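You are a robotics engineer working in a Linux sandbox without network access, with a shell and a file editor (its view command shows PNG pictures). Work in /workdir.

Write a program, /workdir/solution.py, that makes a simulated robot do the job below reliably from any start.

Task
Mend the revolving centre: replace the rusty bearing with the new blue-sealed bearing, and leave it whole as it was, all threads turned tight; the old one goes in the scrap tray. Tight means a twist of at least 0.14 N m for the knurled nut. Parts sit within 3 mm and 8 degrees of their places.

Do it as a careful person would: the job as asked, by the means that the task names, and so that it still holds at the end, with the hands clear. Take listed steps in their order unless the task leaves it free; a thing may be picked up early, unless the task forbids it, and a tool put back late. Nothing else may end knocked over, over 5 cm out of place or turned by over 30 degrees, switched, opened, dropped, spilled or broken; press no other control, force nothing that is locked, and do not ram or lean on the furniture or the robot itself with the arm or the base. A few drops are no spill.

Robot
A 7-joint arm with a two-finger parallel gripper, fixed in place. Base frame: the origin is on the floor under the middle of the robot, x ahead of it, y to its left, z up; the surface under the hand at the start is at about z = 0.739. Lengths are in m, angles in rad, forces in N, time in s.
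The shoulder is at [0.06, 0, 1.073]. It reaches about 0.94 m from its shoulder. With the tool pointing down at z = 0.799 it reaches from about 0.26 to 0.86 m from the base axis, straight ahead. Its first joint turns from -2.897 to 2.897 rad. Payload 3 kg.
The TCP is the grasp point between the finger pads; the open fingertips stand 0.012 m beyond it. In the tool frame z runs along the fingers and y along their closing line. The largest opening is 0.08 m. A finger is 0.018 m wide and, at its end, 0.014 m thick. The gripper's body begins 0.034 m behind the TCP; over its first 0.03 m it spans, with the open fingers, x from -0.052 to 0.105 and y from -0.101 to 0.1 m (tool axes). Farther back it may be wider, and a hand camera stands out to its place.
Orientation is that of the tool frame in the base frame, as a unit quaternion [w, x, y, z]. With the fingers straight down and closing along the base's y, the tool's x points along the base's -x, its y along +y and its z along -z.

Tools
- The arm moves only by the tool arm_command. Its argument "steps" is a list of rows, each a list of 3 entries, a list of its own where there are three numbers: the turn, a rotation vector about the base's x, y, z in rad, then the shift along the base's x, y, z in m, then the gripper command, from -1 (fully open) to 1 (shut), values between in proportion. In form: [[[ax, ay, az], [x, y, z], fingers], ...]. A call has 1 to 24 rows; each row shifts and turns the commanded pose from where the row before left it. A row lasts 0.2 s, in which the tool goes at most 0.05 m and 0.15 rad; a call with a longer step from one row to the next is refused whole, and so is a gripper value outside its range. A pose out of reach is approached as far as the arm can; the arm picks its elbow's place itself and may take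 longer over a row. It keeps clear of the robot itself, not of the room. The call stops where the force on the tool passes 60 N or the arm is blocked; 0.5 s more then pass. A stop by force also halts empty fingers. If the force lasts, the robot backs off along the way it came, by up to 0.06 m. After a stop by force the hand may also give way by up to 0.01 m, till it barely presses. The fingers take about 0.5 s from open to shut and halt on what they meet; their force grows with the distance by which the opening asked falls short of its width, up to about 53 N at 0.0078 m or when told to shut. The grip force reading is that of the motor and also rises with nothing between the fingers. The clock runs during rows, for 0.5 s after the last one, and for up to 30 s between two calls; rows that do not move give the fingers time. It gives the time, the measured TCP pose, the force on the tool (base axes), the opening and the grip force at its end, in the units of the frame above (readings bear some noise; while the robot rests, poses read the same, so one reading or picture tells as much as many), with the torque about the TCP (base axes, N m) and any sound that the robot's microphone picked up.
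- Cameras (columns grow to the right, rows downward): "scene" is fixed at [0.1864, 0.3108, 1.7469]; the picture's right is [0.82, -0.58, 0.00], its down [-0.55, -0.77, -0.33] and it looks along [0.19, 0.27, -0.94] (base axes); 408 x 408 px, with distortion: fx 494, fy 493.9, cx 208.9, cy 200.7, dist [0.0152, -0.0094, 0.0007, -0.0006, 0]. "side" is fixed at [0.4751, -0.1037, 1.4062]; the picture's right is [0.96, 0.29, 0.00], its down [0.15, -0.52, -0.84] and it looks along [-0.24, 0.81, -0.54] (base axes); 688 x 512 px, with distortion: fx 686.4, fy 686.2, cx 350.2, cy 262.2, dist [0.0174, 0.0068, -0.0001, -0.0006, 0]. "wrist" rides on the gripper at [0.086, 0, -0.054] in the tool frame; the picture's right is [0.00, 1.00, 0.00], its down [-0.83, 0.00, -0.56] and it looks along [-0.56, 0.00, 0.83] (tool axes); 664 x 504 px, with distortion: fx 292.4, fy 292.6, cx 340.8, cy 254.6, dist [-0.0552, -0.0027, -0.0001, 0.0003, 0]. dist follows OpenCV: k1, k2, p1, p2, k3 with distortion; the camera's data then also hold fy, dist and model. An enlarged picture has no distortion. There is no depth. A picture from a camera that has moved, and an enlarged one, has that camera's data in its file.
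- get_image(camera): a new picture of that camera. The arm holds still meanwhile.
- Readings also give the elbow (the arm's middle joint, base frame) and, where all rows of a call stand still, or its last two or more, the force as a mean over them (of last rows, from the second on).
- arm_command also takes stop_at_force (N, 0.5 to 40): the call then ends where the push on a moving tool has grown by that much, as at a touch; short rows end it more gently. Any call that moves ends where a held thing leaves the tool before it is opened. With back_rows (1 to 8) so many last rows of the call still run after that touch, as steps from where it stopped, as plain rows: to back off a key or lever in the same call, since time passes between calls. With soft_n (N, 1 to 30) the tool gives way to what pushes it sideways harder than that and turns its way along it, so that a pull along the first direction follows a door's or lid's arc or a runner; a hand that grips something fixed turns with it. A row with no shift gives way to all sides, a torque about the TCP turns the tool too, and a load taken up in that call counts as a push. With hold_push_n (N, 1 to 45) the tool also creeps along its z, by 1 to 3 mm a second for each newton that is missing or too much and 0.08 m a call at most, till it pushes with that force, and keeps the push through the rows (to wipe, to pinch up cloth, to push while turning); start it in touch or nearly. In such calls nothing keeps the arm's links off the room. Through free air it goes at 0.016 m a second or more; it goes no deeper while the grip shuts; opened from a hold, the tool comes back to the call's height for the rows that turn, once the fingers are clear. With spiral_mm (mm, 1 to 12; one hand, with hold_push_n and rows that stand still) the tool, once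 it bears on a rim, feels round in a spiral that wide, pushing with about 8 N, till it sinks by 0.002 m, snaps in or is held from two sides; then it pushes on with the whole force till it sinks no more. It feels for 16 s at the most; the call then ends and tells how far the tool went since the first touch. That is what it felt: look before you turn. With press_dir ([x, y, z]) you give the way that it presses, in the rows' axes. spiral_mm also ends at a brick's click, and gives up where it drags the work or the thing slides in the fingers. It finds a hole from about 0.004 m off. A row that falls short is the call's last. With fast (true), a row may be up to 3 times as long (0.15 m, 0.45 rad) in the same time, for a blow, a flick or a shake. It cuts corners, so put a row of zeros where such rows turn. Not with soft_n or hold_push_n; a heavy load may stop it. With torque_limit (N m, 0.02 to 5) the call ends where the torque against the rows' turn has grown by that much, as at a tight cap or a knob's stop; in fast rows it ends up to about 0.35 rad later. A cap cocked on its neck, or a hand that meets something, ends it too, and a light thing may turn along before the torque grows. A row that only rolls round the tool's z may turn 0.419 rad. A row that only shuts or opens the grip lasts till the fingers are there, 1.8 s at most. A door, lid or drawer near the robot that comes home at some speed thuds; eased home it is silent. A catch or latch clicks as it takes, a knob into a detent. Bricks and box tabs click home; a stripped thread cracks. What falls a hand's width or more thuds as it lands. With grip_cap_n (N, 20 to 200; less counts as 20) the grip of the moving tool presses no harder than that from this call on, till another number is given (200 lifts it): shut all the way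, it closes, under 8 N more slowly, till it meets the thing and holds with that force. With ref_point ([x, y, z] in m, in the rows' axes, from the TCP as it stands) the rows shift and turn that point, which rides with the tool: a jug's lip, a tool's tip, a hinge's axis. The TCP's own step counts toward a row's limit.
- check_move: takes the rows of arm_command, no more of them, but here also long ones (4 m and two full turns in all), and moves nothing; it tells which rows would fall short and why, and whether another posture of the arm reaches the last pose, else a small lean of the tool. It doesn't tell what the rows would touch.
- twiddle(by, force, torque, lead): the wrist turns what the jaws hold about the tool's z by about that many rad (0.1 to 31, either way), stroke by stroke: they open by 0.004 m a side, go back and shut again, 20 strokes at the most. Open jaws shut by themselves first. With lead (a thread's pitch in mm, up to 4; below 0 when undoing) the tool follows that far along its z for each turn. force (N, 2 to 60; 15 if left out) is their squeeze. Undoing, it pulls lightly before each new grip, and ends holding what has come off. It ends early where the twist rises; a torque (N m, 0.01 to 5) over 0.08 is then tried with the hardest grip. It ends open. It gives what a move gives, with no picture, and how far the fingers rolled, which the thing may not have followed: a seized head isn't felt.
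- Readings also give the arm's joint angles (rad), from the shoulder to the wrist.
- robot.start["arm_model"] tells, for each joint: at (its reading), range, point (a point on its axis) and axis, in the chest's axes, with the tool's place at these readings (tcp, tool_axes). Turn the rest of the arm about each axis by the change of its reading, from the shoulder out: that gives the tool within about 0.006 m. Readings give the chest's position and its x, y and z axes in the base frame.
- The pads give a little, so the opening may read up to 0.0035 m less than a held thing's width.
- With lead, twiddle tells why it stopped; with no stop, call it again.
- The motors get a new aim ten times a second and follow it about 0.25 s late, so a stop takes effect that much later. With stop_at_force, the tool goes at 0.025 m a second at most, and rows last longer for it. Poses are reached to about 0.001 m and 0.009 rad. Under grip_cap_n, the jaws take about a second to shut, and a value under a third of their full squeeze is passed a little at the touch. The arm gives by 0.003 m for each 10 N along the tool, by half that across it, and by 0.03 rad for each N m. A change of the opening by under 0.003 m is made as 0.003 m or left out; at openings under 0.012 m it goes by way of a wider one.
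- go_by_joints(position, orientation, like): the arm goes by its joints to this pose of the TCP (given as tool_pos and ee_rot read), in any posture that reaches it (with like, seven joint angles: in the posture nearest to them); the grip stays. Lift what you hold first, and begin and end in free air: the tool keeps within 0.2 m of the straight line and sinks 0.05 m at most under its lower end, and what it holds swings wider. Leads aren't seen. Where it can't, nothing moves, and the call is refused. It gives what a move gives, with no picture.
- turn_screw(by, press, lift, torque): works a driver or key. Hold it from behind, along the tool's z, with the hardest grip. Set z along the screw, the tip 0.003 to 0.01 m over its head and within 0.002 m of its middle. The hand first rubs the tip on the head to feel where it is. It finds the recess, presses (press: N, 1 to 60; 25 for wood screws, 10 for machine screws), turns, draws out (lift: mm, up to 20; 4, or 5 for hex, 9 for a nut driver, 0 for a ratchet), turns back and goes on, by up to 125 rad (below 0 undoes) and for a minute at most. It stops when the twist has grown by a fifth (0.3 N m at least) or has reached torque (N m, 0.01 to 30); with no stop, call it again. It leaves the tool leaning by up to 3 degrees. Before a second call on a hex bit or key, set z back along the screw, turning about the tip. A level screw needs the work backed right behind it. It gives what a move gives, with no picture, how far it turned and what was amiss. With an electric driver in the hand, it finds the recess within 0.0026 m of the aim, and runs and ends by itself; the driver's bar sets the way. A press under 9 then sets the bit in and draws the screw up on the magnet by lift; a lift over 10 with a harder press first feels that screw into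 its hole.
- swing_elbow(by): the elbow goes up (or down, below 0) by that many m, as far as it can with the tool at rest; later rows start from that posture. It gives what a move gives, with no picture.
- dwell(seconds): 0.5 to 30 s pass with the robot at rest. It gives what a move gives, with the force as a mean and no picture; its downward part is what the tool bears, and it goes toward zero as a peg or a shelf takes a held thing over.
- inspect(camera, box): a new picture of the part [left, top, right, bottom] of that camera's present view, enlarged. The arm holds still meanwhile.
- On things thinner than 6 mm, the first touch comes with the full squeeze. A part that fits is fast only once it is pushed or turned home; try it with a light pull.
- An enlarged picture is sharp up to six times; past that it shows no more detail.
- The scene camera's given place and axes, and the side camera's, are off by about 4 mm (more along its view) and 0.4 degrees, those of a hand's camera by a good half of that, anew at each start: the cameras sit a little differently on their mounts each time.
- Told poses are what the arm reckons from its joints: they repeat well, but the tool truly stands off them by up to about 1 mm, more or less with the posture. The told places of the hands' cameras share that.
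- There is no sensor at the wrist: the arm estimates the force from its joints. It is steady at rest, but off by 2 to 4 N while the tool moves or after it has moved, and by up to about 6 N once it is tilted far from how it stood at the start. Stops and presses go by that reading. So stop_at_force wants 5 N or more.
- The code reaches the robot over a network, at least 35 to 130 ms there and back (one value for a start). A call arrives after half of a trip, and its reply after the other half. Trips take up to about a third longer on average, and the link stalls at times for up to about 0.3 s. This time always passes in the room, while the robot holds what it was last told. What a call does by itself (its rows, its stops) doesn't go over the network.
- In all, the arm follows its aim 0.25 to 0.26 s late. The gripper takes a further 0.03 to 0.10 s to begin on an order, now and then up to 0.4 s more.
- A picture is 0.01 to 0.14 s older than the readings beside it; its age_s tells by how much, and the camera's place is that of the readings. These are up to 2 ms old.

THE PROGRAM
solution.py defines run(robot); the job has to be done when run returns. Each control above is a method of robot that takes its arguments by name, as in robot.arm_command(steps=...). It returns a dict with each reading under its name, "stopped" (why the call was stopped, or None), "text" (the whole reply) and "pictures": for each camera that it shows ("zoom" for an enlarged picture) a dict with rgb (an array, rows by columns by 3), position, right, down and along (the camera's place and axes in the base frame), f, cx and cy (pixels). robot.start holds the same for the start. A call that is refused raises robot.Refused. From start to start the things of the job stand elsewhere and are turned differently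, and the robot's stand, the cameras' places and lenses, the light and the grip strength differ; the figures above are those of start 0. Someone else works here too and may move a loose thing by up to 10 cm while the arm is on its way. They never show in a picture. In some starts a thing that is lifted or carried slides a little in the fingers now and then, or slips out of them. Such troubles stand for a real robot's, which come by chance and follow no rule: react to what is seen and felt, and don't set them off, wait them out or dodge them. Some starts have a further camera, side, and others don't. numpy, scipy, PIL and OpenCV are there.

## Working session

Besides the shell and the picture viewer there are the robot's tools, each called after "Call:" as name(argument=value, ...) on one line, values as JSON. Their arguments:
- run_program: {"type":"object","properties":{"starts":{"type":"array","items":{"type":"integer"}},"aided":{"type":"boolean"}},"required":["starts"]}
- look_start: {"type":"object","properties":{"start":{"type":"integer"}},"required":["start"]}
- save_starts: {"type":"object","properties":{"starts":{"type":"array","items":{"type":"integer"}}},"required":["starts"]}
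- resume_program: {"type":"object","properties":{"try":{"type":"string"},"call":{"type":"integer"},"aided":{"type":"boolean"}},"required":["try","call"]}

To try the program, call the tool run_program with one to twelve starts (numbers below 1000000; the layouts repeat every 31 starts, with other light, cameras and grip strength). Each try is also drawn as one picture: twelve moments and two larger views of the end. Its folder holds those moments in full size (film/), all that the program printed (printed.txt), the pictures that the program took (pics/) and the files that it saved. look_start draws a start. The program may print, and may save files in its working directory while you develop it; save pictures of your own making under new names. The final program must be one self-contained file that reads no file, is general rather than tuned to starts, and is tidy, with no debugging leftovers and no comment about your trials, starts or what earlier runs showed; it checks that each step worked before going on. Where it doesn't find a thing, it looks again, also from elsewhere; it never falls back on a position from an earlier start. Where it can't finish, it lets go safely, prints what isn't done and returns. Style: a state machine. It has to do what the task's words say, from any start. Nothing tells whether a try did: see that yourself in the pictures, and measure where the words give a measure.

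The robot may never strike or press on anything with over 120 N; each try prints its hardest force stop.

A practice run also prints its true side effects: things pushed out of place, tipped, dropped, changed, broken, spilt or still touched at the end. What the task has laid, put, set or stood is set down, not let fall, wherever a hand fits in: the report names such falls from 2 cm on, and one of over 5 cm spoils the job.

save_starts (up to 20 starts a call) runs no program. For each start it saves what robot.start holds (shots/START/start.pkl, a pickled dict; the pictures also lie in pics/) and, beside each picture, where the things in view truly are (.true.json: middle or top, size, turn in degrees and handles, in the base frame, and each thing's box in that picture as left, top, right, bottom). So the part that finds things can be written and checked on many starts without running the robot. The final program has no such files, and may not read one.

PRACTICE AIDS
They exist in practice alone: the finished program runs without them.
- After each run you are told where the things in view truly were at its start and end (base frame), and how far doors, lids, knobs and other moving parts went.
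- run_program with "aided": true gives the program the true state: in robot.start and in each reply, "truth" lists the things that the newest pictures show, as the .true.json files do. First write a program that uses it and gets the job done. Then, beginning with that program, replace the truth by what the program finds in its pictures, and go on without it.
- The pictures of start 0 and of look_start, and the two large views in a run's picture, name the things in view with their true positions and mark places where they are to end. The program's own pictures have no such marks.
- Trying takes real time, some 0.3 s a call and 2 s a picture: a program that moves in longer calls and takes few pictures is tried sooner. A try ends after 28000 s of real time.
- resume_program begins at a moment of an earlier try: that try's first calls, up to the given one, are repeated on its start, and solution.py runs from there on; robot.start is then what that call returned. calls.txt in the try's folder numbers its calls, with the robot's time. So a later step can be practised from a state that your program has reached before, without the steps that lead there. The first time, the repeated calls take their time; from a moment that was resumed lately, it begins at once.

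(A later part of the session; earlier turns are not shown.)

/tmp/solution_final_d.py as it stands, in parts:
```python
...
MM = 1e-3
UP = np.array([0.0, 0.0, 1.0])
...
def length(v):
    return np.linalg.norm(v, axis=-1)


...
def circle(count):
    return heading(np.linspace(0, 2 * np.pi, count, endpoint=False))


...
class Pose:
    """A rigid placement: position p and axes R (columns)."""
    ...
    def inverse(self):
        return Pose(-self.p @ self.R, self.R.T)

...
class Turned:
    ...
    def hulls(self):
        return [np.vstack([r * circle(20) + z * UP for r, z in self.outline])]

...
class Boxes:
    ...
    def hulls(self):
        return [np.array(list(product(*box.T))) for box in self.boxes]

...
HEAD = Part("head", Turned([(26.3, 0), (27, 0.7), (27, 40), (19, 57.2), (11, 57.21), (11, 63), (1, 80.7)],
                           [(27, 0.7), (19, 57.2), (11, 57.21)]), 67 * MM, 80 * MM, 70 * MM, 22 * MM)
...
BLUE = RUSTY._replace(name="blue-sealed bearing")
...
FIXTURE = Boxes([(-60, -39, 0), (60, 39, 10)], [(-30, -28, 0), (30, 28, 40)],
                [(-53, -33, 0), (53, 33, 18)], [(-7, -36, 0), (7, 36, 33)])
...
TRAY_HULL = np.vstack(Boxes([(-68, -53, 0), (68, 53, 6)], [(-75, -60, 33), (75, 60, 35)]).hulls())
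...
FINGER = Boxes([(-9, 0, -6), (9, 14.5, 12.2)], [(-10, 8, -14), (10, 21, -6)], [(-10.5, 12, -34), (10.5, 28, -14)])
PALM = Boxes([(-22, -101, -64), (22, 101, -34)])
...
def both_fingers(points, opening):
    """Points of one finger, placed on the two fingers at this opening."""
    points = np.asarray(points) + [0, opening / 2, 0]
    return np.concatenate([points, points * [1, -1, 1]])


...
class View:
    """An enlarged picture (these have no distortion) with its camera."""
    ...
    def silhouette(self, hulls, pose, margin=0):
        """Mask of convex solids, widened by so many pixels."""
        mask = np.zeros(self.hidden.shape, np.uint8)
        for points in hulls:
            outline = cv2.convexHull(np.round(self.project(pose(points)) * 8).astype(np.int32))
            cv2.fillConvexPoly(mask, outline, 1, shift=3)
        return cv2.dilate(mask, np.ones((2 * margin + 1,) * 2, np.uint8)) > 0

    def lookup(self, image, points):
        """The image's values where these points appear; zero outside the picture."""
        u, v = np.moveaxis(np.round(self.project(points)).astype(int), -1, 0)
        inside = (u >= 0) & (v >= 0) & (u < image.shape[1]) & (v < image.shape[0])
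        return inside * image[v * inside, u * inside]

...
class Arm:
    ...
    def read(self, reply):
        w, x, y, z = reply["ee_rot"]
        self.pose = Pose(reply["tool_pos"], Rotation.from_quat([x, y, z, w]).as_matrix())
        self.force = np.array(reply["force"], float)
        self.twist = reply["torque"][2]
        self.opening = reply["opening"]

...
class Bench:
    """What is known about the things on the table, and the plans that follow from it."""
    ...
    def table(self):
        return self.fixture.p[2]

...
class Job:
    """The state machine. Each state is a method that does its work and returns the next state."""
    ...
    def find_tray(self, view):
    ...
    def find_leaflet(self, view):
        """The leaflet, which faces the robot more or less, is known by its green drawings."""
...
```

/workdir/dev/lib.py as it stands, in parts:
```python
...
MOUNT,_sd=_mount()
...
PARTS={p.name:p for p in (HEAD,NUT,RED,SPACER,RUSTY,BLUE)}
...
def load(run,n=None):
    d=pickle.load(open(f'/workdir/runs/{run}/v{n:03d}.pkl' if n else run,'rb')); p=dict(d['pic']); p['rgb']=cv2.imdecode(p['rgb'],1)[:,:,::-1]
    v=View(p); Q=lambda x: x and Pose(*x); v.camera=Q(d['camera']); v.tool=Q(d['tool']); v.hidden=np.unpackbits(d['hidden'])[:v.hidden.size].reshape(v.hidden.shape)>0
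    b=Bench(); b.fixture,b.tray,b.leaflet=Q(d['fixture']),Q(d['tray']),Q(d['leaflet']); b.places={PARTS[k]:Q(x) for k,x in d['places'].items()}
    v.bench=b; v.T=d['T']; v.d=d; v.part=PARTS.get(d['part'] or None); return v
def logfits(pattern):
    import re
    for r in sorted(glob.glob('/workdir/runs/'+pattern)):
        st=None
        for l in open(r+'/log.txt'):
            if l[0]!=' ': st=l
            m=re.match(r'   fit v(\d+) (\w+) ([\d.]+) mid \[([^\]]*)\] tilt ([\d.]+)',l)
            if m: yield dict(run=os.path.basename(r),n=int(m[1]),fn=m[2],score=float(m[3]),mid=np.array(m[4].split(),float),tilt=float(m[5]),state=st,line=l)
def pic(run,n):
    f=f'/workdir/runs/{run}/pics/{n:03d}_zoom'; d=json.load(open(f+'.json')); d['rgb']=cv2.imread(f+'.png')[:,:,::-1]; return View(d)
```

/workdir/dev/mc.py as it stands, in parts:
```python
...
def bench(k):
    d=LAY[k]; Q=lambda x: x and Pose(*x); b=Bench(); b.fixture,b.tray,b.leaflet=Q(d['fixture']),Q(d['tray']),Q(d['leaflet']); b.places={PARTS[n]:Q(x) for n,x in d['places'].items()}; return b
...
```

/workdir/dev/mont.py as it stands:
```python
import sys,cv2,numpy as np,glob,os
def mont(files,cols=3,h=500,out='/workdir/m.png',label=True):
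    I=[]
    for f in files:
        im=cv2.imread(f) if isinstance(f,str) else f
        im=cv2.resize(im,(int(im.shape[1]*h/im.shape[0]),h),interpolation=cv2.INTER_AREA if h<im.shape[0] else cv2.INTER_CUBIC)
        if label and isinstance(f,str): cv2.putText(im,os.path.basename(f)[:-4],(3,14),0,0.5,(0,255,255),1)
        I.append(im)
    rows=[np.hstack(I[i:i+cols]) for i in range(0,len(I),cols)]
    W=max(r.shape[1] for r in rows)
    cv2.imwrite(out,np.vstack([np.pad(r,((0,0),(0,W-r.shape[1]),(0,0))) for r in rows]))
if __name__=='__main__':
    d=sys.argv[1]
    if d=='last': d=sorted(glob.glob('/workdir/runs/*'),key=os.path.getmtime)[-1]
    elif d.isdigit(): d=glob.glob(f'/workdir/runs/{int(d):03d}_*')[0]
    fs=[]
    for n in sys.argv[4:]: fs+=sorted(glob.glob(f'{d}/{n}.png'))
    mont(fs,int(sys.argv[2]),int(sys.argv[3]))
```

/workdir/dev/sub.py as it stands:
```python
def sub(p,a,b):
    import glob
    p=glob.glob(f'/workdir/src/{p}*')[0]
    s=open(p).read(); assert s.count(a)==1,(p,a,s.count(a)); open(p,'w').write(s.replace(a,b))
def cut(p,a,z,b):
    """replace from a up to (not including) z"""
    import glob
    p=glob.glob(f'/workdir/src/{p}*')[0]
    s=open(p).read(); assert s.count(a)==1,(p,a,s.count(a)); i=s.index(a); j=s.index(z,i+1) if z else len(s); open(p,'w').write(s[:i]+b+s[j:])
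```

Call:
run_program(starts=[635853,262583,756600,367303,810852,704461,960453,857896,754670,665423,940008,541525])

```text
start 635853: the program ran to its end; ended at 711 s after 470 calls; force stops 0; side effects: none; picture: runs/053_start635853/film.png
truly, at the start (base frame, m): blue-sealed bearing middle [0.255, 0.653, 0.743], turned -156.0 degrees; centre head middle [0.252, 0.762, 0.844], turned -35.0 degrees; scrap top [0.52, 0.622, 0.743], turned -35.0 degrees
truly, at the end (base frame, m): blue-sealed bearing middle [0.252, 0.762, 0.81], turned -154.0 degrees; centre head middle [0.252, 0.762, 0.844], turned -32.0 degrees; rusty bearing middle [0.521, 0.627, 0.749], turned -58.0 degrees; scrap top [0.52, 0.622, 0.743], turned -35.0 degrees; scrap tray middle [0.52, 0.622, 0.754], turned -35.0 degrees
The revolving centre is mended.

start 262583: the program ran to its end; ended at 580 s after 410 calls; force stops 0; side effects: none; picture: runs/053_start262583/film.png
truly, at the start (base frame, m): blue-sealed bearing middle [0.215, 0.596, 0.742], turned 13.0 degrees; centre head middle [0.054, 0.706, 0.843], turned -8.0 degrees; scrap top [0.357, 0.706, 0.742], turned -8.0 degrees
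truly, at the end (base frame, m): blue-sealed bearing middle [0.054, 0.707, 0.809], turned 28.0 degrees; centre head middle [0.054, 0.706, 0.843], turned -7.0 degrees; rusty bearing middle [0.359, 0.713, 0.748], turned -31.0 degrees; scrap top [0.357, 0.706, 0.742], turned -8.0 degrees; scrap tray middle [0.357, 0.706, 0.753], turned -8.0 degrees
The revolving centre is mended.

start 756600: the program ran to its end; ended at 539 s after 375 calls; force stops 0; side effects: none; picture: runs/053_start756600/film.png
truly, at the start (base frame, m): blue-sealed bearing middle [0.42, 0.348, 0.755], turned 2.0 degrees; centre head middle [0.463, 0.552, 0.857], turned -59.0 degrees; scrap top [0.651, 0.315, 0.755], turned -59.0 degrees
truly, at the end (base frame, m): blue-sealed bearing middle [0.463, 0.552, 0.823], turned 12.0 degrees; centre head middle [0.463, 0.552, 0.857], turned -59.0 degrees; rusty bearing middle [0.653, 0.316, 0.761], turned -85.0 degrees; scrap top [0.651, 0.315, 0.755], turned -59.0 degrees; scrap tray middle [0.651, 0.315, 0.767], turned -59.0 degrees
The revolving centre is mended.

start 367303: the program ran to its end; ended at 571 s after 395 calls; force stops 0; side effects: none; picture: runs/053_start367303/film.png
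truly, at the start (base frame, m): blue-sealed bearing middle [0.215, 0.564, 0.748], turned -161.0 degrees; centre head middle [0.329, 0.716, 0.849], turned -48.0 degrees; scrap top [0.473, 0.611, 0.748], turned 94.0 degrees
truly, at the end (base frame, m): blue-sealed bearing middle [0.329, 0.716, 0.815], turned -164.0 degrees; centre head middle [0.329, 0.716, 0.849], turned -51.0 degrees; rusty bearing middle [0.474, 0.611, 0.754], turned -67.0 degrees; scrap top [0.473, 0.611, 0.748], turned 94.0 degrees; scrap tray middle [0.473, 0.611, 0.759], turned 94.0 degrees
The revolving centre is mended.

start 810852: the program ran to its end; ended at 609 s after 409 calls; force stops 0; side effects: none; picture: runs/053_start810852/film.png
truly, at the start (base frame, m): blue-sealed bearing middle [0.717, -0.011, 0.752], turned 106.0 degrees; centre head middle [0.725, 0.174, 0.853], turned -102.0 degrees; scrap top [0.702, -0.128, 0.752], turned -102.0 degrees
truly, at the end (base frame, m): blue-sealed bearing middle [0.726, 0.174, 0.819], turned 64.0 degrees; centre head middle [0.726, 0.174, 0.853], turned -105.0 degrees; rusty bearing middle [0.703, -0.129, 0.758], turned -128.0 degrees; scrap top [0.702, -0.128, 0.752], turned -102.0 degrees; scrap tray middle [0.702, -0.128, 0.763], turned -102.0 degrees; centre leaflet middle [0.948, 0.005, 0.878], turned -98.0 degrees
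The revolving centre is mended.

start 704461: the program ran to its end; ended at 616 s after 428 calls; force stops 0; side effects: none; picture: runs/053_start704461/film.png
truly, at the start (base frame, m): blue-sealed bearing middle [0.139, 0.841, 0.739], turned -137.0 degrees; centre head middle [0.107, 0.774, 0.84], turned -32.0 degrees; scrap top [0.383, 0.65, 0.739], turned -32.0 degrees
truly, at the end (base frame, m): blue-sealed bearing middle [0.107, 0.774, 0.806], turned -162.0 degrees; centre head middle [0.107, 0.774, 0.84], turned -34.0 degrees; rusty bearing middle [0.385, 0.654, 0.745], turned -55.0 degrees; scrap top [0.383, 0.65, 0.739], turned -32.0 degrees; scrap tray middle [0.383, 0.65, 0.75], turned -32.0 degrees
The revolving centre is mended.

start 960453: the program ran to its end; ended at 590 s after 401 calls; force stops 0; side effects: none; picture: runs/053_start960453/film.png
truly, at the start (base frame, m): blue-sealed bearing middle [0.499, 0.538, 0.749], turned 89.0 degrees; centre head middle [0.418, 0.608, 0.85], turned -53.0 degrees; scrap top [0.632, 0.394, 0.749], turned -53.0 degrees
truly, at the end (base frame, m): blue-sealed bearing middle [0.418, 0.608, 0.816], turned 159.0 degrees; centre head middle [0.418, 0.609, 0.85], turned -51.0 degrees; rusty bearing middle [0.637, 0.393, 0.755], turned -78.0 degrees; scrap top [0.632, 0.394, 0.749], turned -53.0 degrees; scrap tray middle [0.632, 0.394, 0.76], turned -53.0 degrees
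The revolving centre is mended.

start 857896: the program ran to its end; ended at 658 s after 435 calls; force stops 0; side effects: none; picture: runs/053_start857896/film.png
truly, at the start (base frame, m): blue-sealed bearing middle [0.499, 0.702, 0.745], turned -61.0 degrees; centre head middle [0.486, 0.581, 0.847], turned -56.0 degrees; scrap top [0.688, 0.356, 0.745], turned -56.0 degrees
truly, at the end (base frame, m): blue-sealed bearing middle [0.486, 0.581, 0.813], turned -65.0 degrees; centre head middle [0.486, 0.581, 0.847], turned -50.0 degrees; rusty bearing middle [0.689, 0.357, 0.751], turned -80.0 degrees; scrap top [0.688, 0.356, 0.745], turned -56.0 degrees; scrap tray middle [0.688, 0.356, 0.757], turned -56.0 degrees
The knurled nut slipped out of the fingers.
The revolving centre is mended.

start 754670: the program ran to its end; ended at 580 s after 403 calls; force stops 0; side effects: none; picture: runs/053_start754670/film.png
truly, at the start (base frame, m): blue-sealed bearing middle [0.507, 0.678, 0.745], turned 47.0 degrees; centre head middle [0.367, 0.688, 0.846], turned -49.0 degrees; scrap top [0.309, 0.554, 0.745], turned -118.0 degrees
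truly, at the end (base frame, m): thrust washer middle [0.367, 0.689, 0.803], turned -50.0 degrees; blue-sealed bearing middle [0.367, 0.689, 0.812], turned 56.0 degrees; centre head middle [0.367, 0.689, 0.846], turned -50.0 degrees; rusty bearing middle [0.309, 0.555, 0.751], turned -4.0 degrees; scrap top [0.309, 0.554, 0.745], turned -118.0 degrees; scrap tray middle [0.309, 0.554, 0.756], turned -118.0 degrees
The revolving centre is mended.

start 665423: the program ran to its end; ended at 596 s after 424 calls; force stops 0; side effects: none; picture: runs/053_start665423/film.png
truly, at the start (base frame, m): blue-sealed bearing middle [0.424, 0.691, 0.739], turned -31.0 degrees; centre head middle [0.335, 0.677, 0.841], turned -32.0 degrees; scrap top [0.609, 0.55, 0.739], turned -32.0 degrees
truly, at the end (base frame, m): blue-sealed bearing middle [0.335, 0.678, 0.806], turned -12.0 degrees; centre head middle [0.334, 0.678, 0.841], turned -33.0 degrees; rusty bearing middle [0.614, 0.555, 0.745], turned -55.0 degrees; scrap top [0.609, 0.55, 0.739], turned -32.0 degrees; scrap tray middle [0.609, 0.55, 0.751], turned -32.0 degrees
The knurled nut slipped out of the fingers.
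The revolving centre is mended.

start 940008: the program ran to its end; ended at 640 s after 436 calls; force stops 0; side effects: none; picture: runs/053_start940008/film.png
truly, at the start (base frame, m): blue-sealed bearing middle [0.348, 0.759, 0.741], turned 49.0 degrees; centre head middle [0.155, 0.794, 0.842], turned -34.0 degrees; scrap top [0.425, 0.657, 0.741], turned -34.0 degrees
truly, at the end (base frame, m): blue-sealed bearing middle [0.155, 0.794, 0.808], turned 11.0 degrees; centre head middle [0.155, 0.794, 0.842], turned -34.0 degrees; rusty bearing middle [0.43, 0.663, 0.747], turned -56.0 degrees; scrap top [0.425, 0.657, 0.741], turned -34.0 degrees; scrap tray middle [0.425, 0.657, 0.752], turned -34.0 degrees
The revolving centre is mended.

start 541525: the program ran to its end; ended at 581 s after 397 calls; force stops 0; side effects: none; picture: runs/053_start541525/film.png
truly, at the start (base frame, m): blue-sealed bearing middle [0.139, 0.841, 0.739], turned -137.0 degrees; centre head middle [0.107, 0.774, 0.84], turned -32.0 degrees; scrap top [0.383, 0.65, 0.739], turned -32.0 degrees
truly, at the end (base frame, m): blue-sealed bearing middle [0.108, 0.774, 0.806], turned -161.0 degrees; centre head middle [0.108, 0.774, 0.84], turned -32.0 degrees; rusty bearing middle [0.383, 0.65, 0.745], turned -39.0 degrees; scrap top [0.383, 0.65, 0.739], turned -32.0 degrees; scrap tray middle [0.383, 0.65, 0.75], turned -32.0 degrees
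The red-sealed bearing slipped out of the fingers.
The rusty bearing slipped out of the fingers.
The revolving centre is mended.
```

Call:
run_program(starts=[32569,856736,476088,791328,961364,256085,662342,55797,918249,162439,118083,380747])

```text
start 32569: the program ran to its end; ended at 559 s after 384 calls; force stops 0; side effects: none; picture: runs/054_start32569/film.png
truly, at the start (base frame, m): blue-sealed bearing middle [0.245, 0.684, 0.745], turned 8.0 degrees; centre head middle [0.18, 0.756, 0.846], turned -34.0 degrees; scrap top [0.376, 0.638, 0.745], turned 102.0 degrees; scrap tray middle [0.376, 0.638, 0.756], turned 102.0 degrees
truly, at the end (base frame, m): blue-sealed bearing middle [0.18, 0.756, 0.812], turned -44.0 degrees; centre head middle [0.18, 0.756, 0.846], turned -35.0 degrees; rusty bearing middle [0.379, 0.637, 0.751], turned -49.0 degrees; scrap top [0.376, 0.638, 0.745], turned 102.0 degrees; scrap tray middle [0.376, 0.638, 0.756], turned 102.0 degrees
The revolving centre is mended.

start 856736: the program ran to its end; ended at 543 s after 382 calls; force stops 0; side effects: none; picture: runs/054_start856736/film.png
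truly, at the start (base frame, m): blue-sealed bearing middle [0.346, 0.624, 0.752], turned 69.0 degrees; centre head middle [0.321, 0.753, 0.853], turned -41.0 degrees; scrap top [0.574, 0.587, 0.752], turned -41.0 degrees
truly, at the end (base frame, m): blue-sealed bearing middle [0.321, 0.753, 0.819], turned 75.0 degrees; centre head middle [0.321, 0.753, 0.853], turned -41.0 degrees; rusty bearing middle [0.578, 0.592, 0.758], turned -63.0 degrees; scrap top [0.574, 0.587, 0.752], turned -41.0 degrees; scrap tray middle [0.574, 0.587, 0.763], turned -41.0 degrees
The revolving centre is mended.

start 476088: the program ran to its end; ended at 550 s after 392 calls; force stops 0; side effects: none; picture: runs/054_start476088/film.png
truly, at the start (base frame, m): blue-sealed bearing middle [0.419, 0.67, 0.742], turned -98.0 degrees; centre head middle [0.302, 0.757, 0.843], turned -44.0 degrees; scrap top [0.545, 0.577, 0.742], turned -44.0 degrees
truly, at the end (base frame, m): blue-sealed bearing middle [0.302, 0.757, 0.809], turned -88.0 degrees; centre head middle [0.302, 0.757, 0.843], turned -44.0 degrees; rusty bearing middle [0.548, 0.583, 0.748], turned -66.0 degrees; scrap top [0.545, 0.577, 0.742], turned -44.0 degrees; scrap tray middle [0.545, 0.577, 0.753], turned -44.0 degrees
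The revolving centre is mended.

start 791328: the program ran to its end; ended at 614 s after 417 calls; force stops 0; side effects: none; picture: runs/054_start791328/film.png
truly, at the start (base frame, m): blue-sealed bearing middle [0.556, 0.32, 0.75], turned -159.0 degrees; centre head middle [0.587, 0.49, 0.851], turned -78.0 degrees; scrap top [0.664, 0.322, 0.75], turned -81.0 degrees
truly, at the end (base frame, m): blue-sealed bearing middle [0.588, 0.49, 0.817], turned -149.0 degrees; centre head middle [0.588, 0.49, 0.851], turned -77.0 degrees; rusty bearing middle [0.669, 0.322, 0.756], turned -93.0 degrees; scrap top [0.664, 0.322, 0.75], turned -81.0 degrees; scrap tray middle [0.664, 0.322, 0.761], turned -81.0 degrees; centre leaflet middle [0.842, 0.43, 0.877], turned -84.0 degrees
The revolving centre is mended.

start 961364: the program ran to its end; ended at 539 s after 378 calls; force stops 0; side effects: none; picture: runs/054_start961364/film.png
truly, at the start (base frame, m): blue-sealed bearing middle [0.207, 0.521, 0.753], turned 163.0 degrees; centre head middle [0.233, 0.732, 0.855], turned -32.0 degrees; scrap top [0.39, 0.698, 0.753], turned 41.0 degrees
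truly, at the end (base frame, m): blue-sealed bearing middle [0.233, 0.732, 0.82], turned 165.0 degrees; centre head middle [0.233, 0.732, 0.855], turned -30.0 degrees; rusty bearing middle [0.393, 0.701, 0.759], turned -15.0 degrees; scrap top [0.39, 0.698, 0.753], turned 41.0 degrees; scrap tray middle [0.39, 0.698, 0.765], turned 41.0 degrees
The revolving centre is mended.

start 256085: the program ran to its end; ended at 994 s after 844 calls; force stops 0; side effects: none; picture: runs/054_start256085/film.png
truly, at the start (base frame, m): blue-sealed bearing middle [0.384, 0.597, 0.738], turned -61.0 degrees; centre head middle [0.295, 0.662, 0.84], turned -38.0 degrees; scrap top [0.556, 0.51, 0.738], turned -38.0 degrees
truly, at the end (base frame, m): blue-sealed bearing middle [0.295, 0.662, 0.805], turned -87.0 degrees; centre head middle [0.295, 0.662, 0.84], turned -37.0 degrees; rusty bearing middle [0.556, 0.511, 0.744], turned -60.0 degrees; scrap top [0.559, 0.512, 0.738], turned -38.0 degrees; scrap tray middle [0.559, 0.512, 0.75], turned -38.0 degrees; centre leaflet middle [0.433, 0.858, 0.865], turned -36.0 degrees
Stopping: too many tries with the rusty bearing
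Not done: lay in the scrap tray the rusty bearing.

start 662342: the program ran to its end; ended at 568 s after 396 calls; force stops 0; side effects: none; picture: runs/054_start662342/film.png
truly, at the start (base frame, m): blue-sealed bearing middle [0.597, 0.336, 0.75], turned -170.0 degrees; centre head middle [0.579, 0.547, 0.852], turned -42.0 degrees; scrap top [0.705, 0.309, 0.75], turned 50.0 degrees
truly, at the end (base frame, m): blue-sealed bearing middle [0.579, 0.547, 0.817], turned -110.0 degrees; centre head middle [0.58, 0.547, 0.852], turned -41.0 degrees; rusty bearing middle [0.707, 0.31, 0.756], turned -86.0 degrees; scrap top [0.705, 0.309, 0.75], turned 50.0 degrees; scrap tray middle [0.705, 0.309, 0.762], turned 50.0 degrees
The revolving centre is mended.

start 55797: the program ran to its end; ended at 576 s after 385 calls; force stops 0; side effects: none; picture: runs/054_start55797/film.png
truly, at the start (base frame, m): blue-sealed bearing middle [0.534, 0.397, 0.739], turned 17.0 degrees; centre head middle [0.578, 0.491, 0.84], turned -77.0 degrees; scrap top [0.684, 0.208, 0.739], turned -77.0 degrees; scrap tray middle [0.684, 0.208, 0.75], turned -77.0 degrees
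truly, at the end (base frame, m): blue-sealed bearing middle [0.578, 0.491, 0.806], turned 20.0 degrees; centre head middle [0.578, 0.491, 0.84], turned -77.0 degrees; rusty bearing middle [0.687, 0.209, 0.745], turned -102.0 degrees; scrap top [0.684, 0.208, 0.739], turned -77.0 degrees; scrap tray middle [0.684, 0.208, 0.75], turned -77.0 degrees; centre leaflet middle [0.813, 0.51, 0.866], turned -85.0 degrees
The revolving centre is mended.

start 918249: the program ran to its end; ended at 593 s after 411 calls; force stops 0; side effects: none; picture: runs/054_start918249/film.png
truly, at the start (base frame, m): blue-sealed bearing middle [0.558, 0.378, 0.744], turned 123.0 degrees; centre head middle [0.686, 0.419, 0.846], turned -79.0 degrees; scrap top [0.78, 0.131, 0.744], turned -79.0 degrees
truly, at the end (base frame, m): blue-sealed bearing middle [0.686, 0.419, 0.811], turned 119.0 degrees; centre head middle [0.686, 0.419, 0.846], turned -79.0 degrees; rusty bearing middle [0.786, 0.133, 0.75], turned -102.0 degrees; scrap top [0.78, 0.131, 0.744], turned -79.0 degrees; scrap tray middle [0.78, 0.131, 0.756], turned -79.0 degrees
The revolving centre is mended.

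start 162439: the program ran to its end; ended at 584 s after 394 calls; force stops 0; side effects: none; picture: runs/054_start162439/film.png
truly, at the start (base frame, m): blue-sealed bearing middle [0.41, 0.586, 0.741], turned 0.0 degrees; centre head middle [0.387, 0.699, 0.842], turned -42.0 degrees; scrap top [0.52, 0.649, 0.741], turned -40.0 degrees
truly, at the end (base frame, m): blue-sealed bearing middle [0.387, 0.699, 0.808], turned 6.0 degrees; centre head middle [0.387, 0.699, 0.842], turned -41.0 degrees; rusty bearing middle [0.517, 0.643, 0.747], turned -52.0 degrees; scrap top [0.521, 0.649, 0.741], turned -41.0 degrees; scrap tray middle [0.521, 0.649, 0.752], turned -41.0 degrees
The revolving centre is mended.

start 118083: the program ran to its end; ended at 595 s after 417 calls; force stops 0; side effects: none; picture: runs/054_start118083/film.png
truly, at the start (base frame, m): blue-sealed bearing middle [0.475, 0.527, 0.756], turned -157.0 degrees; centre head middle [0.422, 0.692, 0.857], turned -54.0 degrees; scrap top [0.631, 0.474, 0.756], turned -54.0 degrees
truly, at the end (base frame, m): blue-sealed bearing middle [0.422, 0.692, 0.823], turned -146.0 degrees; centre head middle [0.422, 0.693, 0.857], turned -54.0 degrees; rusty bearing middle [0.634, 0.478, 0.762], turned -76.0 degrees; scrap top [0.631, 0.474, 0.756], turned -54.0 degrees; scrap tray middle [0.631, 0.474, 0.767], turned -54.0 degrees
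The revolving centre is mended.

start 380747: the program ran to its end; ended at 582 s after 387 calls; force stops 0; side effects: none; picture: runs/054_start380747/film.png
truly, at the start (base frame, m): blue-sealed bearing middle [0.36, 0.683, 0.743], turned -170.0 degrees; centre head middle [0.234, 0.767, 0.845], turned -40.0 degrees; scrap top [0.489, 0.605, 0.743], turned -40.0 degrees; scrap tray middle [0.489, 0.605, 0.755], turned -40.0 degrees
truly, at the end (base frame, m): blue-sealed bearing middle [0.234, 0.767, 0.81], turned -157.0 degrees; centre head middle [0.234, 0.767, 0.845], turned -44.0 degrees; rusty bearing middle [0.491, 0.607, 0.749], turned -63.0 degrees; scrap top [0.489, 0.605, 0.743], turned -40.0 degrees; scrap tray middle [0.489, 0.605, 0.755], turned -40.0 degrees
The revolving centre is mended.
```

```bash
cd /workdir; ls runs/054_start256085/pics/*zoom.png | sed 's/.*\///; s/_zoom.png//' | tr '\n' ' ' | cut -c1-400; python3 dev/mont.py runs/054_start256085 8 170 $(ls runs/054_start256085/pics/*zoom.png | sed 's/.*\///; s/.png//' | awk -F_ '($1>=175 && $1<=215)||($1>=425 && $1<=490) {print "pics/"$0}')
```

```text
003 006 007 010 012 013 014 017 019 024 036 043 046 050 104 112 114 120 134 140 143 151 163 169 172 180 205 206 208 209 211 212 219 220 223 233 235 262 265 274 276 292 295 304 306 320 323 327 329 339 397 414 431 433 438 440 453 456 457 466 468 469 475 476 484 486 487 489 490 493 494 500 501 508 510 511 513 514 516 517 523 524 530 532 533 535 536 538 539 545 546 552 554 555 557 558 560 561 568 569 
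```

View /workdir/m.png

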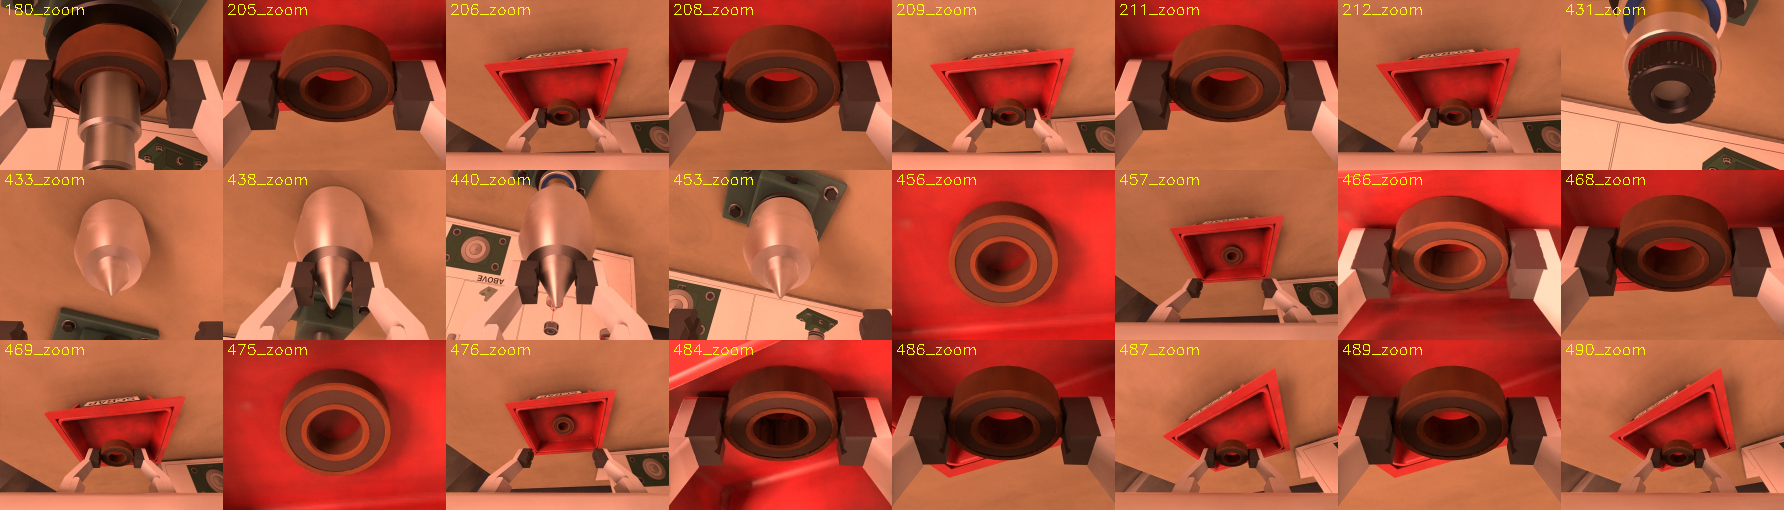

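```bash
cd /workdir && cat > /tmp/c1.py <<'E'
import os
os.environ['OMP_NUM_THREADS']='1'
exec(open('/workdir/dev/lib.py').read())
from multiprocessing import Pool
def hues(v):
    r,g,b=np.moveaxis(np.log(cv2.GaussianBlur(v.rgb,(0,0),0.8)+8),2,0); return np.dstack([r-g,b-g])
def wides(run):
    for f in sorted(glob.glob(f'/workdir/runs/{run}/pics/*_zoom.json')):
        d=json.load(open(f))
        if d['f']<330 and d['position'][2]<1.3:
            n=int(os.path.basename(f)[:-10]); v=pic(run,n); v.tool=v.camera@MOUNT.inverse()
            v.hidden=v.silhouette([*both_fingers(FINGER.hulls(),0.08),*PALM.hulls()],v.tool,2); v.n=n; yield v
def one(run):
    out=[]
    for v in list(wides(run))[:8]:
        h=hues(v); g=v.rgb[...,1]; br=~v.hidden&(g>=np.percentile(g,30)); pl=br&(abs(h[...,0])<.35)
        out.append([v.n,*np.median(h[br],0),*(np.median(h[pl],0) if pl.any() else (0,0)),pl.mean(),*np.median(h[v.hidden&(g>np.median(g[v.hidden]))],0)])
    return run,np.array(out)
if __name__=='__main__':
    runs={r.split('start')[1]:os.path.basename(r) for r in sorted(glob.glob('/workdir/runs/0[2-5]*')) if glob.glob(r+'/pics/*_zoom.png')}
    with Pool(2) as P: R=[x for x in P.map(one,list(runs.values())) if len(x[1])]
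    print(len(R)); R.sort(key=lambda x:x[1][0,1])
    for r,a in R[:4]+R[-10:]: print(r,'bulk',a[0,1:3],'spread',np.ptp(a[:,1:3],axis=0),'old',a[0,3:5],'plain share',a[:,5].min().round(3),'hand',a[0,6:],np.ptp(a[:,6:],axis=0))
    A=np.array([a[0] for r,a in R]); print('pct bulk',np.percentile(A[:,1:3],[0,5,50,95,100],0).T,'\nhand',np.percentile(A[:,6:],[0,5,50,95,100],0).T)
    print(dict(R)['054_start256085'])
E
time python3 /tmp/c1.py
```

```text
198
034_start1022 bulk [-0.07 -0.24] spread [0.01 0.01] old [-0.07 -0.24] plain share 0.516 hand [-0.07 -0.07] [0.02 0.04]
050_start1093 bulk [-0.06 -0.25] spread [0.   0.02] old [-0.06 -0.25] plain share 0.522 hand [-0.08 -0.07] [0.04 0.04]
053_start810852 bulk [-0.06 -0.24] spread [0.01 0.03] old [-0.06 -0.24] plain share 0.52 hand [-0.07 -0.04] [0.02 0.03]
054_start791328 bulk [-0.05 -0.2 ] spread [0.01 0.01] old [-0.05 -0.2 ] plain share 0.508 hand [-0.08 -0.02] [0.03 0.02]
040_start1047 bulk [ 0.2  -0.11] spread [0.02 0.  ] old [ 0.2  -0.11] plain share 0.542 hand [ 0.11 -0.03] [0.04 0.04]
038_start1031 bulk [ 0.21 -0.26] spread [0. 0.] old [ 0.21 -0.26] plain share 0.55 hand [ 0.11 -0.11] [0.   0.01]
034_start1019 bulk [ 0.21 -0.11] spread [0.02 0.02] old [ 0.21 -0.11] plain share 0.512 hand [ 0.13 -0.02] [0.06 0.07]
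040_start1039 bulk [ 0.21 -0.16] spread [0.02 0.02] old [ 0.21 -0.16] plain share 0.515 hand [ 0.14 -0.07] [0.03 0.03]
047_start1086 bulk [ 0.22 -0.15] spread [0.02 0.01] old [ 0.22 -0.15] plain share 0.525 hand [ 0.07 -0.07] [0.02 0.02]
054_start55797 bulk [ 0.22 -0.12] spread [0.02 0.01] old [ 0.22 -0.12] plain share 0.528 hand [ 0.08 -0.03] [0.03 0.02]
053_start367303 bulk [ 0.22 -0.19] spread [0.01 0.  ] old [ 0.22 -0.19] plain share 0.519 hand [ 0.1  -0.05] [0.03 0.03]
054_start32569 bulk [ 0.23 -0.18] spread [0.03 0.01] old [ 0.23 -0.18] plain share 0.52 hand [ 0.1  -0.05] [0.03 0.04]
051_start1112 bulk [ 0.26 -0.2 ] spread [0.01 0.01] old [ 0.26 -0.2 ] plain share 0.511 hand [ 0.19 -0.14] [0.08 0.08]
054_start256085 bulk [ 0.53 -0.38] spread [0.01 0.02] old [ 0.34 -0.2 ] plain share 0.0 hand [ 0.45 -0.2 ] [0.19 0.04]
pct bulk [[-0.07 -0.01  0.08  0.19  0.53]
 [-0.42 -0.33 -0.23 -0.09 -0.03]] 
hand [[-0.08 -0.05  0.03  0.11  0.45]
 [-0.2  -0.12 -0.06  0.03  0.08]]
[[  6.     0.53  -0.38   0.34  -0.2    0.     0.45  -0.2 ]
 [  7.     0.53  -0.38   0.34  -0.21   0.     0.44  -0.2 ]
 [ 10.     0.53  -0.38   0.34  -0.2    0.     0.45  -0.19]
 [ 17.     0.53  -0.37   0.23  -0.22   0.03   0.3   -0.18]
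 [206.     0.54  -0.4    0.35  -0.16   0.     0.49  -0.23]
 [209.     0.53  -0.4    0.31  -0.17   0.     0.49  -0.23]
 [212.     0.54  -0.4    0.34  -0.15   0.     0.49  -0.23]
 [220.     0.53  -0.4    0.33  -0.07   0.     0.46  -0.23]]
real	0m36.028s
user	0m41.644s
sys	0m4.913s
```

```bash
cd /workdir && python3 - <<'E'
import sys; sys.path.insert(0,'dev')
from sub import sub
sub('20','''    def coloured(self, colour):
        """Mask of what is red, green or blue, compared with the bulk of the picture."""
        r, g, b = np.moveaxis(np.log(cv2.GaussianBlur(self.rgb, (0, 0), 0.8) + 8), 2, 0)
        plain = ~self.hidden & (abs(r - g) < 0.35) & (g >= np.percentile(g, 30))
        red, blue = (c - g - np.median(np.r_[(c - g)[plain], 0]) for c in (r, b))
''','''    def bulk_tint(self):
        """The colour, relative to its green, of most of what is bright in the picture."""
        green = self.rgb[..., 1]
        bright = self.rgb[~self.hidden & (green >= np.percentile(green, 30))] + 1
        return np.median(bright / bright[:, 1:2], 0)

    def coloured(self, colour):
        """Mask of what is red, green or blue, compared with the table."""
        r, g, b = np.moveaxis(np.log(cv2.GaussianBlur(self.rgb, (0, 0), 0.8) / self.tint + 8), 2, 0)
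        red, blue = r - g, b - g
''')
sub('20','''        self.tool = None
        self._edges''','''        self.tool = None
        self.tint = np.ones(3)
        self._edges''')
sub('20','''        self.offset = np.zeros(3)

    def box''','''        self.offset = np.zeros(3)
        self.tints = {}     # the colour of the table as each camera sees it

    def box''')
sub('20','''            view.hidden = view.silhouette(hand, view.tool, 2)
        return view''','''            view.hidden = view.silhouette(hand, view.tool, 2)
        if point is None:
            self.tints[camera] = view.bulk_tint()
        view.tint = self.tints.get(camera, view.tint)
        return view''')
E
cat > /tmp/c2.py <<'E'
import os
os.environ['OMP_NUM_THREADS']='1'
exec(open('/workdir/dev/lib.py').read())
from multiprocessing import Pool
cv2.setNumThreads(1)
def oldc(v):
    r,g,b=np.moveaxis(np.log(cv2.GaussianBlur(v.rgb,(0,0),0.8)+8),2,0); plain=~v.hidden&(abs(r-g)<0.35)&(g>=np.percentile(g,30))
    return [c-g-np.median(np.r_[(c-g)[plain],0]) for c in (r,b)]
def newc(v):
    r,g,b=np.moveaxis(np.log(cv2.GaussianBlur(v.rgb,(0,0),0.8)/v.tint+8),2,0); return r-g,b-g
def one(run):
    out=[]
    try: w=load(run,2); L=list(logfits(run))
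    except Exception: return out
    if not w.d['wide']: return out
    tint=w.bulk_tint()
    for f in L:
        if f['fn'] not in ('fits_near_by','fits_lying','match_on_spindle') or f['score']<0.6 or f['tilt']>4: continue
        v=load(run,f['n']); v.tint=tint; part=v.part
        if v.d['cam']!='wrist': continue
        if f['fn']=='fits_lying':
            if not f['state'].startswith('SURVEY'): continue
            part=BLUE
        sh=part.shape; pts=v.bench.fixture.p+f['mid']*MM+sh.middle+0.75*sh.radius*circle(24)
        out.append((run,f['n'],part.name,*[np.percentile(v.lookup((c[1]-c[0])*~v.hidden,pts),80) for c in (oldc(v),newc(v))]))
    return out
runs={r.split('start')[1]:os.path.basename(r) for r in sorted(glob.glob('/workdir/runs/0[2-5]*')) if os.path.exists(r+'/v002.pkl')}
with Pool(2) as P: R=sum(P.map(one,list(runs.values())),[])
for p in PARTS:
    a=np.array([r[3:] for r in R if r[2]==p]); print(p,len(a),'old',np.percentile(a[:,0],[0,1,50,99,100]),'new',np.percentile(a[:,1],[0,1,50,99,100]))
print([(r[0],r[1],r[2][:4],round(float(r[4]),2)) for r in R if (r[4]<0.95 if r[2]==BLUE.name else r[4]>0.62)][:20])
E
time python3 /tmp/c2.py
```

```text
head 314 old [0.   0.02 0.14 0.28 0.43] new [0.   0.01 0.13 0.28 0.37]
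knurled nut 730 old [-1.02 -0.56  0.22  0.38  0.41] new [-0.96 -0.59  0.17  0.28  0.3 ]
red-sealed bearing 263 old [-1.38 -1.34 -0.74 -0.22 -0.19] new [-1.47 -1.4  -0.78 -0.27 -0.25]
spacer 267 old [-0.65 -0.57 -0.17  0.33  0.35] new [-0.69 -0.64 -0.28  0.28  0.31]
rusty bearing 187 old [-0.06 -0.04  0.02  0.19  0.2 ] new [-0.16 -0.15 -0.03  0.15  0.17]
blue-sealed bearing 203 old [1.09 1.11 1.33 1.54 1.54] new [1.08 1.11 1.3  1.47 1.49]
[]
real	0m24.548s
user	0m38.347s
sys	0m7.276s
```

```bash
cd /workdir && cat > /tmp/c3.py <<'E'
__n=__name__; __name__='x'
exec(open('/tmp/c1.py').read())
__name__=__n
cv2.setNumThreads(1)
LAY=pickle.load(open('/workdir/dev/layouts.pkl','rb'))
newf=View.coloured
def oldf(v,colour):
    r,g,b=np.moveaxis(np.log(cv2.GaussianBlur(v.rgb,(0,0),0.8)+8),2,0); plain=~v.hidden&(abs(r-g)<0.35)&(g>=np.percentile(g,30))
    red,blue=[c-g-np.median(np.r_[(c-g)[plain],0]) for c in (r,b)]
    return {"red": red > 0.45, "green": (red < -0.17) & (blue < 0.35)}[colour]&~v.hidden
_mc=match_colour; S=[0]
def match_colour(*a,**k):
    f=_mc(*a,**k); S[0]=f.score; return f
def two(a):
    run,cast=a
    d=LAY[int(run.split('start')[1])%31]; j=Job.__new__(Job); j.bench=Bench(); j.bench.fixture=Pose(*d['fixture'])
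    W=list(wides(run)); 
    if not W: return None
    near=[v for v in W if v.camera.p[2]<0.95][:1] or W[-1:]
    out=[]
    for v in {id(v):v for v in W[:1]+near}.values(): v.rgb=np.clip(v.rgb*np.array(cast,np.float32),0,255); v.tint=v.bulk_tint()
    for fn in (oldf,newf)[cast!=(1,1,1):]:
        View.coloured=fn; v=W[0]; o=[]
        o.append(_mc(v,v.coloured('green'),FIXTURE.hulls()[:2],[j.bench.fixture],[h+HEAD.seat*UP for h in HEAD.shape.hulls()]).score)
        j.find_leaflet(v); o.append(S[0])
        for v in (W[0],near[0]): o.append(_mc(v,v.coloured('red'),[TRAY_HULL],[Pose(*d['tray'])]).score)
        out.append(o)
    return run,cast,np.array(out)
runs=list({r.split('start')[1]:os.path.basename(r) for r in sorted(glob.glob('/workdir/runs/0[45]*')) if glob.glob(r+'/pics/*_zoom.png')}.values())
casts=[(1,1,1),(.62,.9,1.25),(1.25,.8,.6),(.8,1.05,.8),(1.1,.8,1.1)]
jobs=[(r,casts[0]) for r in runs]+[(r,c) for r in runs[::6] for c in casts[1:] if '256085' not in r]
with Pool(2) as P: R=[x for x in P.map(two,jobs,4) if x]
print('fixture leaflet tray traynear')
for c in casts:
    A=np.array([r[2] for r in R if r[1]==c])
    for k in range(A.shape[1]): print(c,len(A),'min',A[:,k].min(0),'p5',np.percentile(A[:,k],5,0),'med',np.median(A[:,k],0))
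for r in R:
    if r[1]==casts[0] and ('256085' in r[0] or (r[2][1]<r[2][0]-0.05).any()): print(r[0],r[2].ravel())
E
time python3 /tmp/c3.py
```

```text
fixture leaflet tray traynear
(1, 1, 1) 134 min [0.49 0.   0.86 0.71] p5 [0.74 0.57 0.88 0.77] med [0.81 0.72 0.93 0.84]
(1, 1, 1) 134 min [0.68 0.51 0.86 0.71] p5 [0.74 0.55 0.88 0.78] med [0.8  0.71 0.93 0.84]
(0.62, 0.9, 1.25) 23 min [0.71 0.55 0.88 0.77] p5 [0.73 0.55 0.89 0.79] med [0.79 0.68 0.94 0.85]
(1.25, 0.8, 0.6) 23 min [0.62 0.   0.88 0.77] p5 [0.71 0.47 0.89 0.79] med [0.78 0.66 0.94 0.84]
(0.8, 1.05, 0.8) 23 min [0.71 0.55 0.88 0.77] p5 [0.73 0.56 0.89 0.8 ] med [0.8  0.68 0.94 0.85]
(1.1, 0.8, 1.1) 23 min [0.7  0.52 0.88 0.77] p5 [0.72 0.54 0.89 0.79] med [0.78 0.66 0.94 0.84]
054_start256085 [0.49 0.   0.95 0.91 0.74 0.58 0.94 0.88]
real	0m57.822s
user	1m49.545s
sys	0m3.341s
```

```bash
cd /workdir && python3 - <<'E'
src=open('/tmp/c3.py').read().split('def two')[0]; exec(src)
run='054_start256085'; d=LAY[256085%31]; j=Job.__new__(Job); j.bench=Bench(); j.bench.fixture=Pose(*d['fixture']); ims=[]; ok=np.zeros(2,int); n=0
for v in wides(run):
    v.tint=v.bulk_tint(); n+=1
    for i,fn in enumerate((oldf,newf)):
        View.coloured=fn; t=j.find_tray(v); ok[i]+=t is not None and length(t.p-d['tray'][0])<0.008
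        if v.n in (206,457): ims.append(cv2.cvtColor(v.coloured('red').astype(np.uint8)*200,cv2.COLOR_GRAY2BGR))
print(n,'found old/new',ok); mont(ims,4,220)
E
for th in 0.15 0.13; do sed "s/^newf=View.coloured/exec(open('\/workdir\/src\/20_vision.py').read().replace('red < -0.17','red < -$th')); newf=View.coloured/; s/^casts=.*/casts=[(1,1,1),(1.25,.8,.6)]/" /tmp/c3.py > /tmp/c4.py; echo $th; python3 /tmp/c4.py | head -8; done
```

```text
86 found old/new [ 9 83]
0.15
fixture leaflet tray traynear
(1, 1, 1) 134 min [0.49 0.   0.86 0.71] p5 [0.74 0.57 0.88 0.77] med [0.81 0.72 0.93 0.84]
(1, 1, 1) 134 min [0.72 0.43 0.86 0.71] p5 [0.77 0.59 0.88 0.78] med [0.82 0.76 0.93 0.84]
(1.25, 0.8, 0.6) 23 min [0.65 0.   0.88 0.77] p5 [0.74 0.48 0.89 0.79] med [0.81 0.72 0.94 0.84]
047_start1086 [0.83 0.87 0.96 0.84 0.83 0.8  0.96 0.85]
054_start256085 [0.49 0.   0.95 0.91 0.76 0.43 0.94 0.88]
0.13
fixture leaflet tray traynear
(1, 1, 1) 134 min [0.49 0.   0.86 0.71] p5 [0.74 0.57 0.88 0.77] med [0.81 0.72 0.93 0.84]
(1, 1, 1) 134 min [0.75 0.   0.86 0.71] p5 [0.79 0.63 0.88 0.78] med [0.85 0.79 0.93 0.84]
(1.25, 0.8, 0.6) 23 min [0.67 0.   0.88 0.77] p5 [0.76 0.06 0.89 0.79] med [0.83 0.77 0.94 0.84]
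047_start1084 [0.8  0.87 0.88 0.76 0.81 0.8  0.88 0.76]
047_start1086 [0.83 0.87 0.96 0.84 0.85 0.42 0.96 0.85]
051_start1103 [0.88 0.85 0.96 0.82 0.9  0.79 0.96 0.82]
054_start256085 [0.49 0.   0.95 0.91 0.77 0.   0.94 0.88]
```

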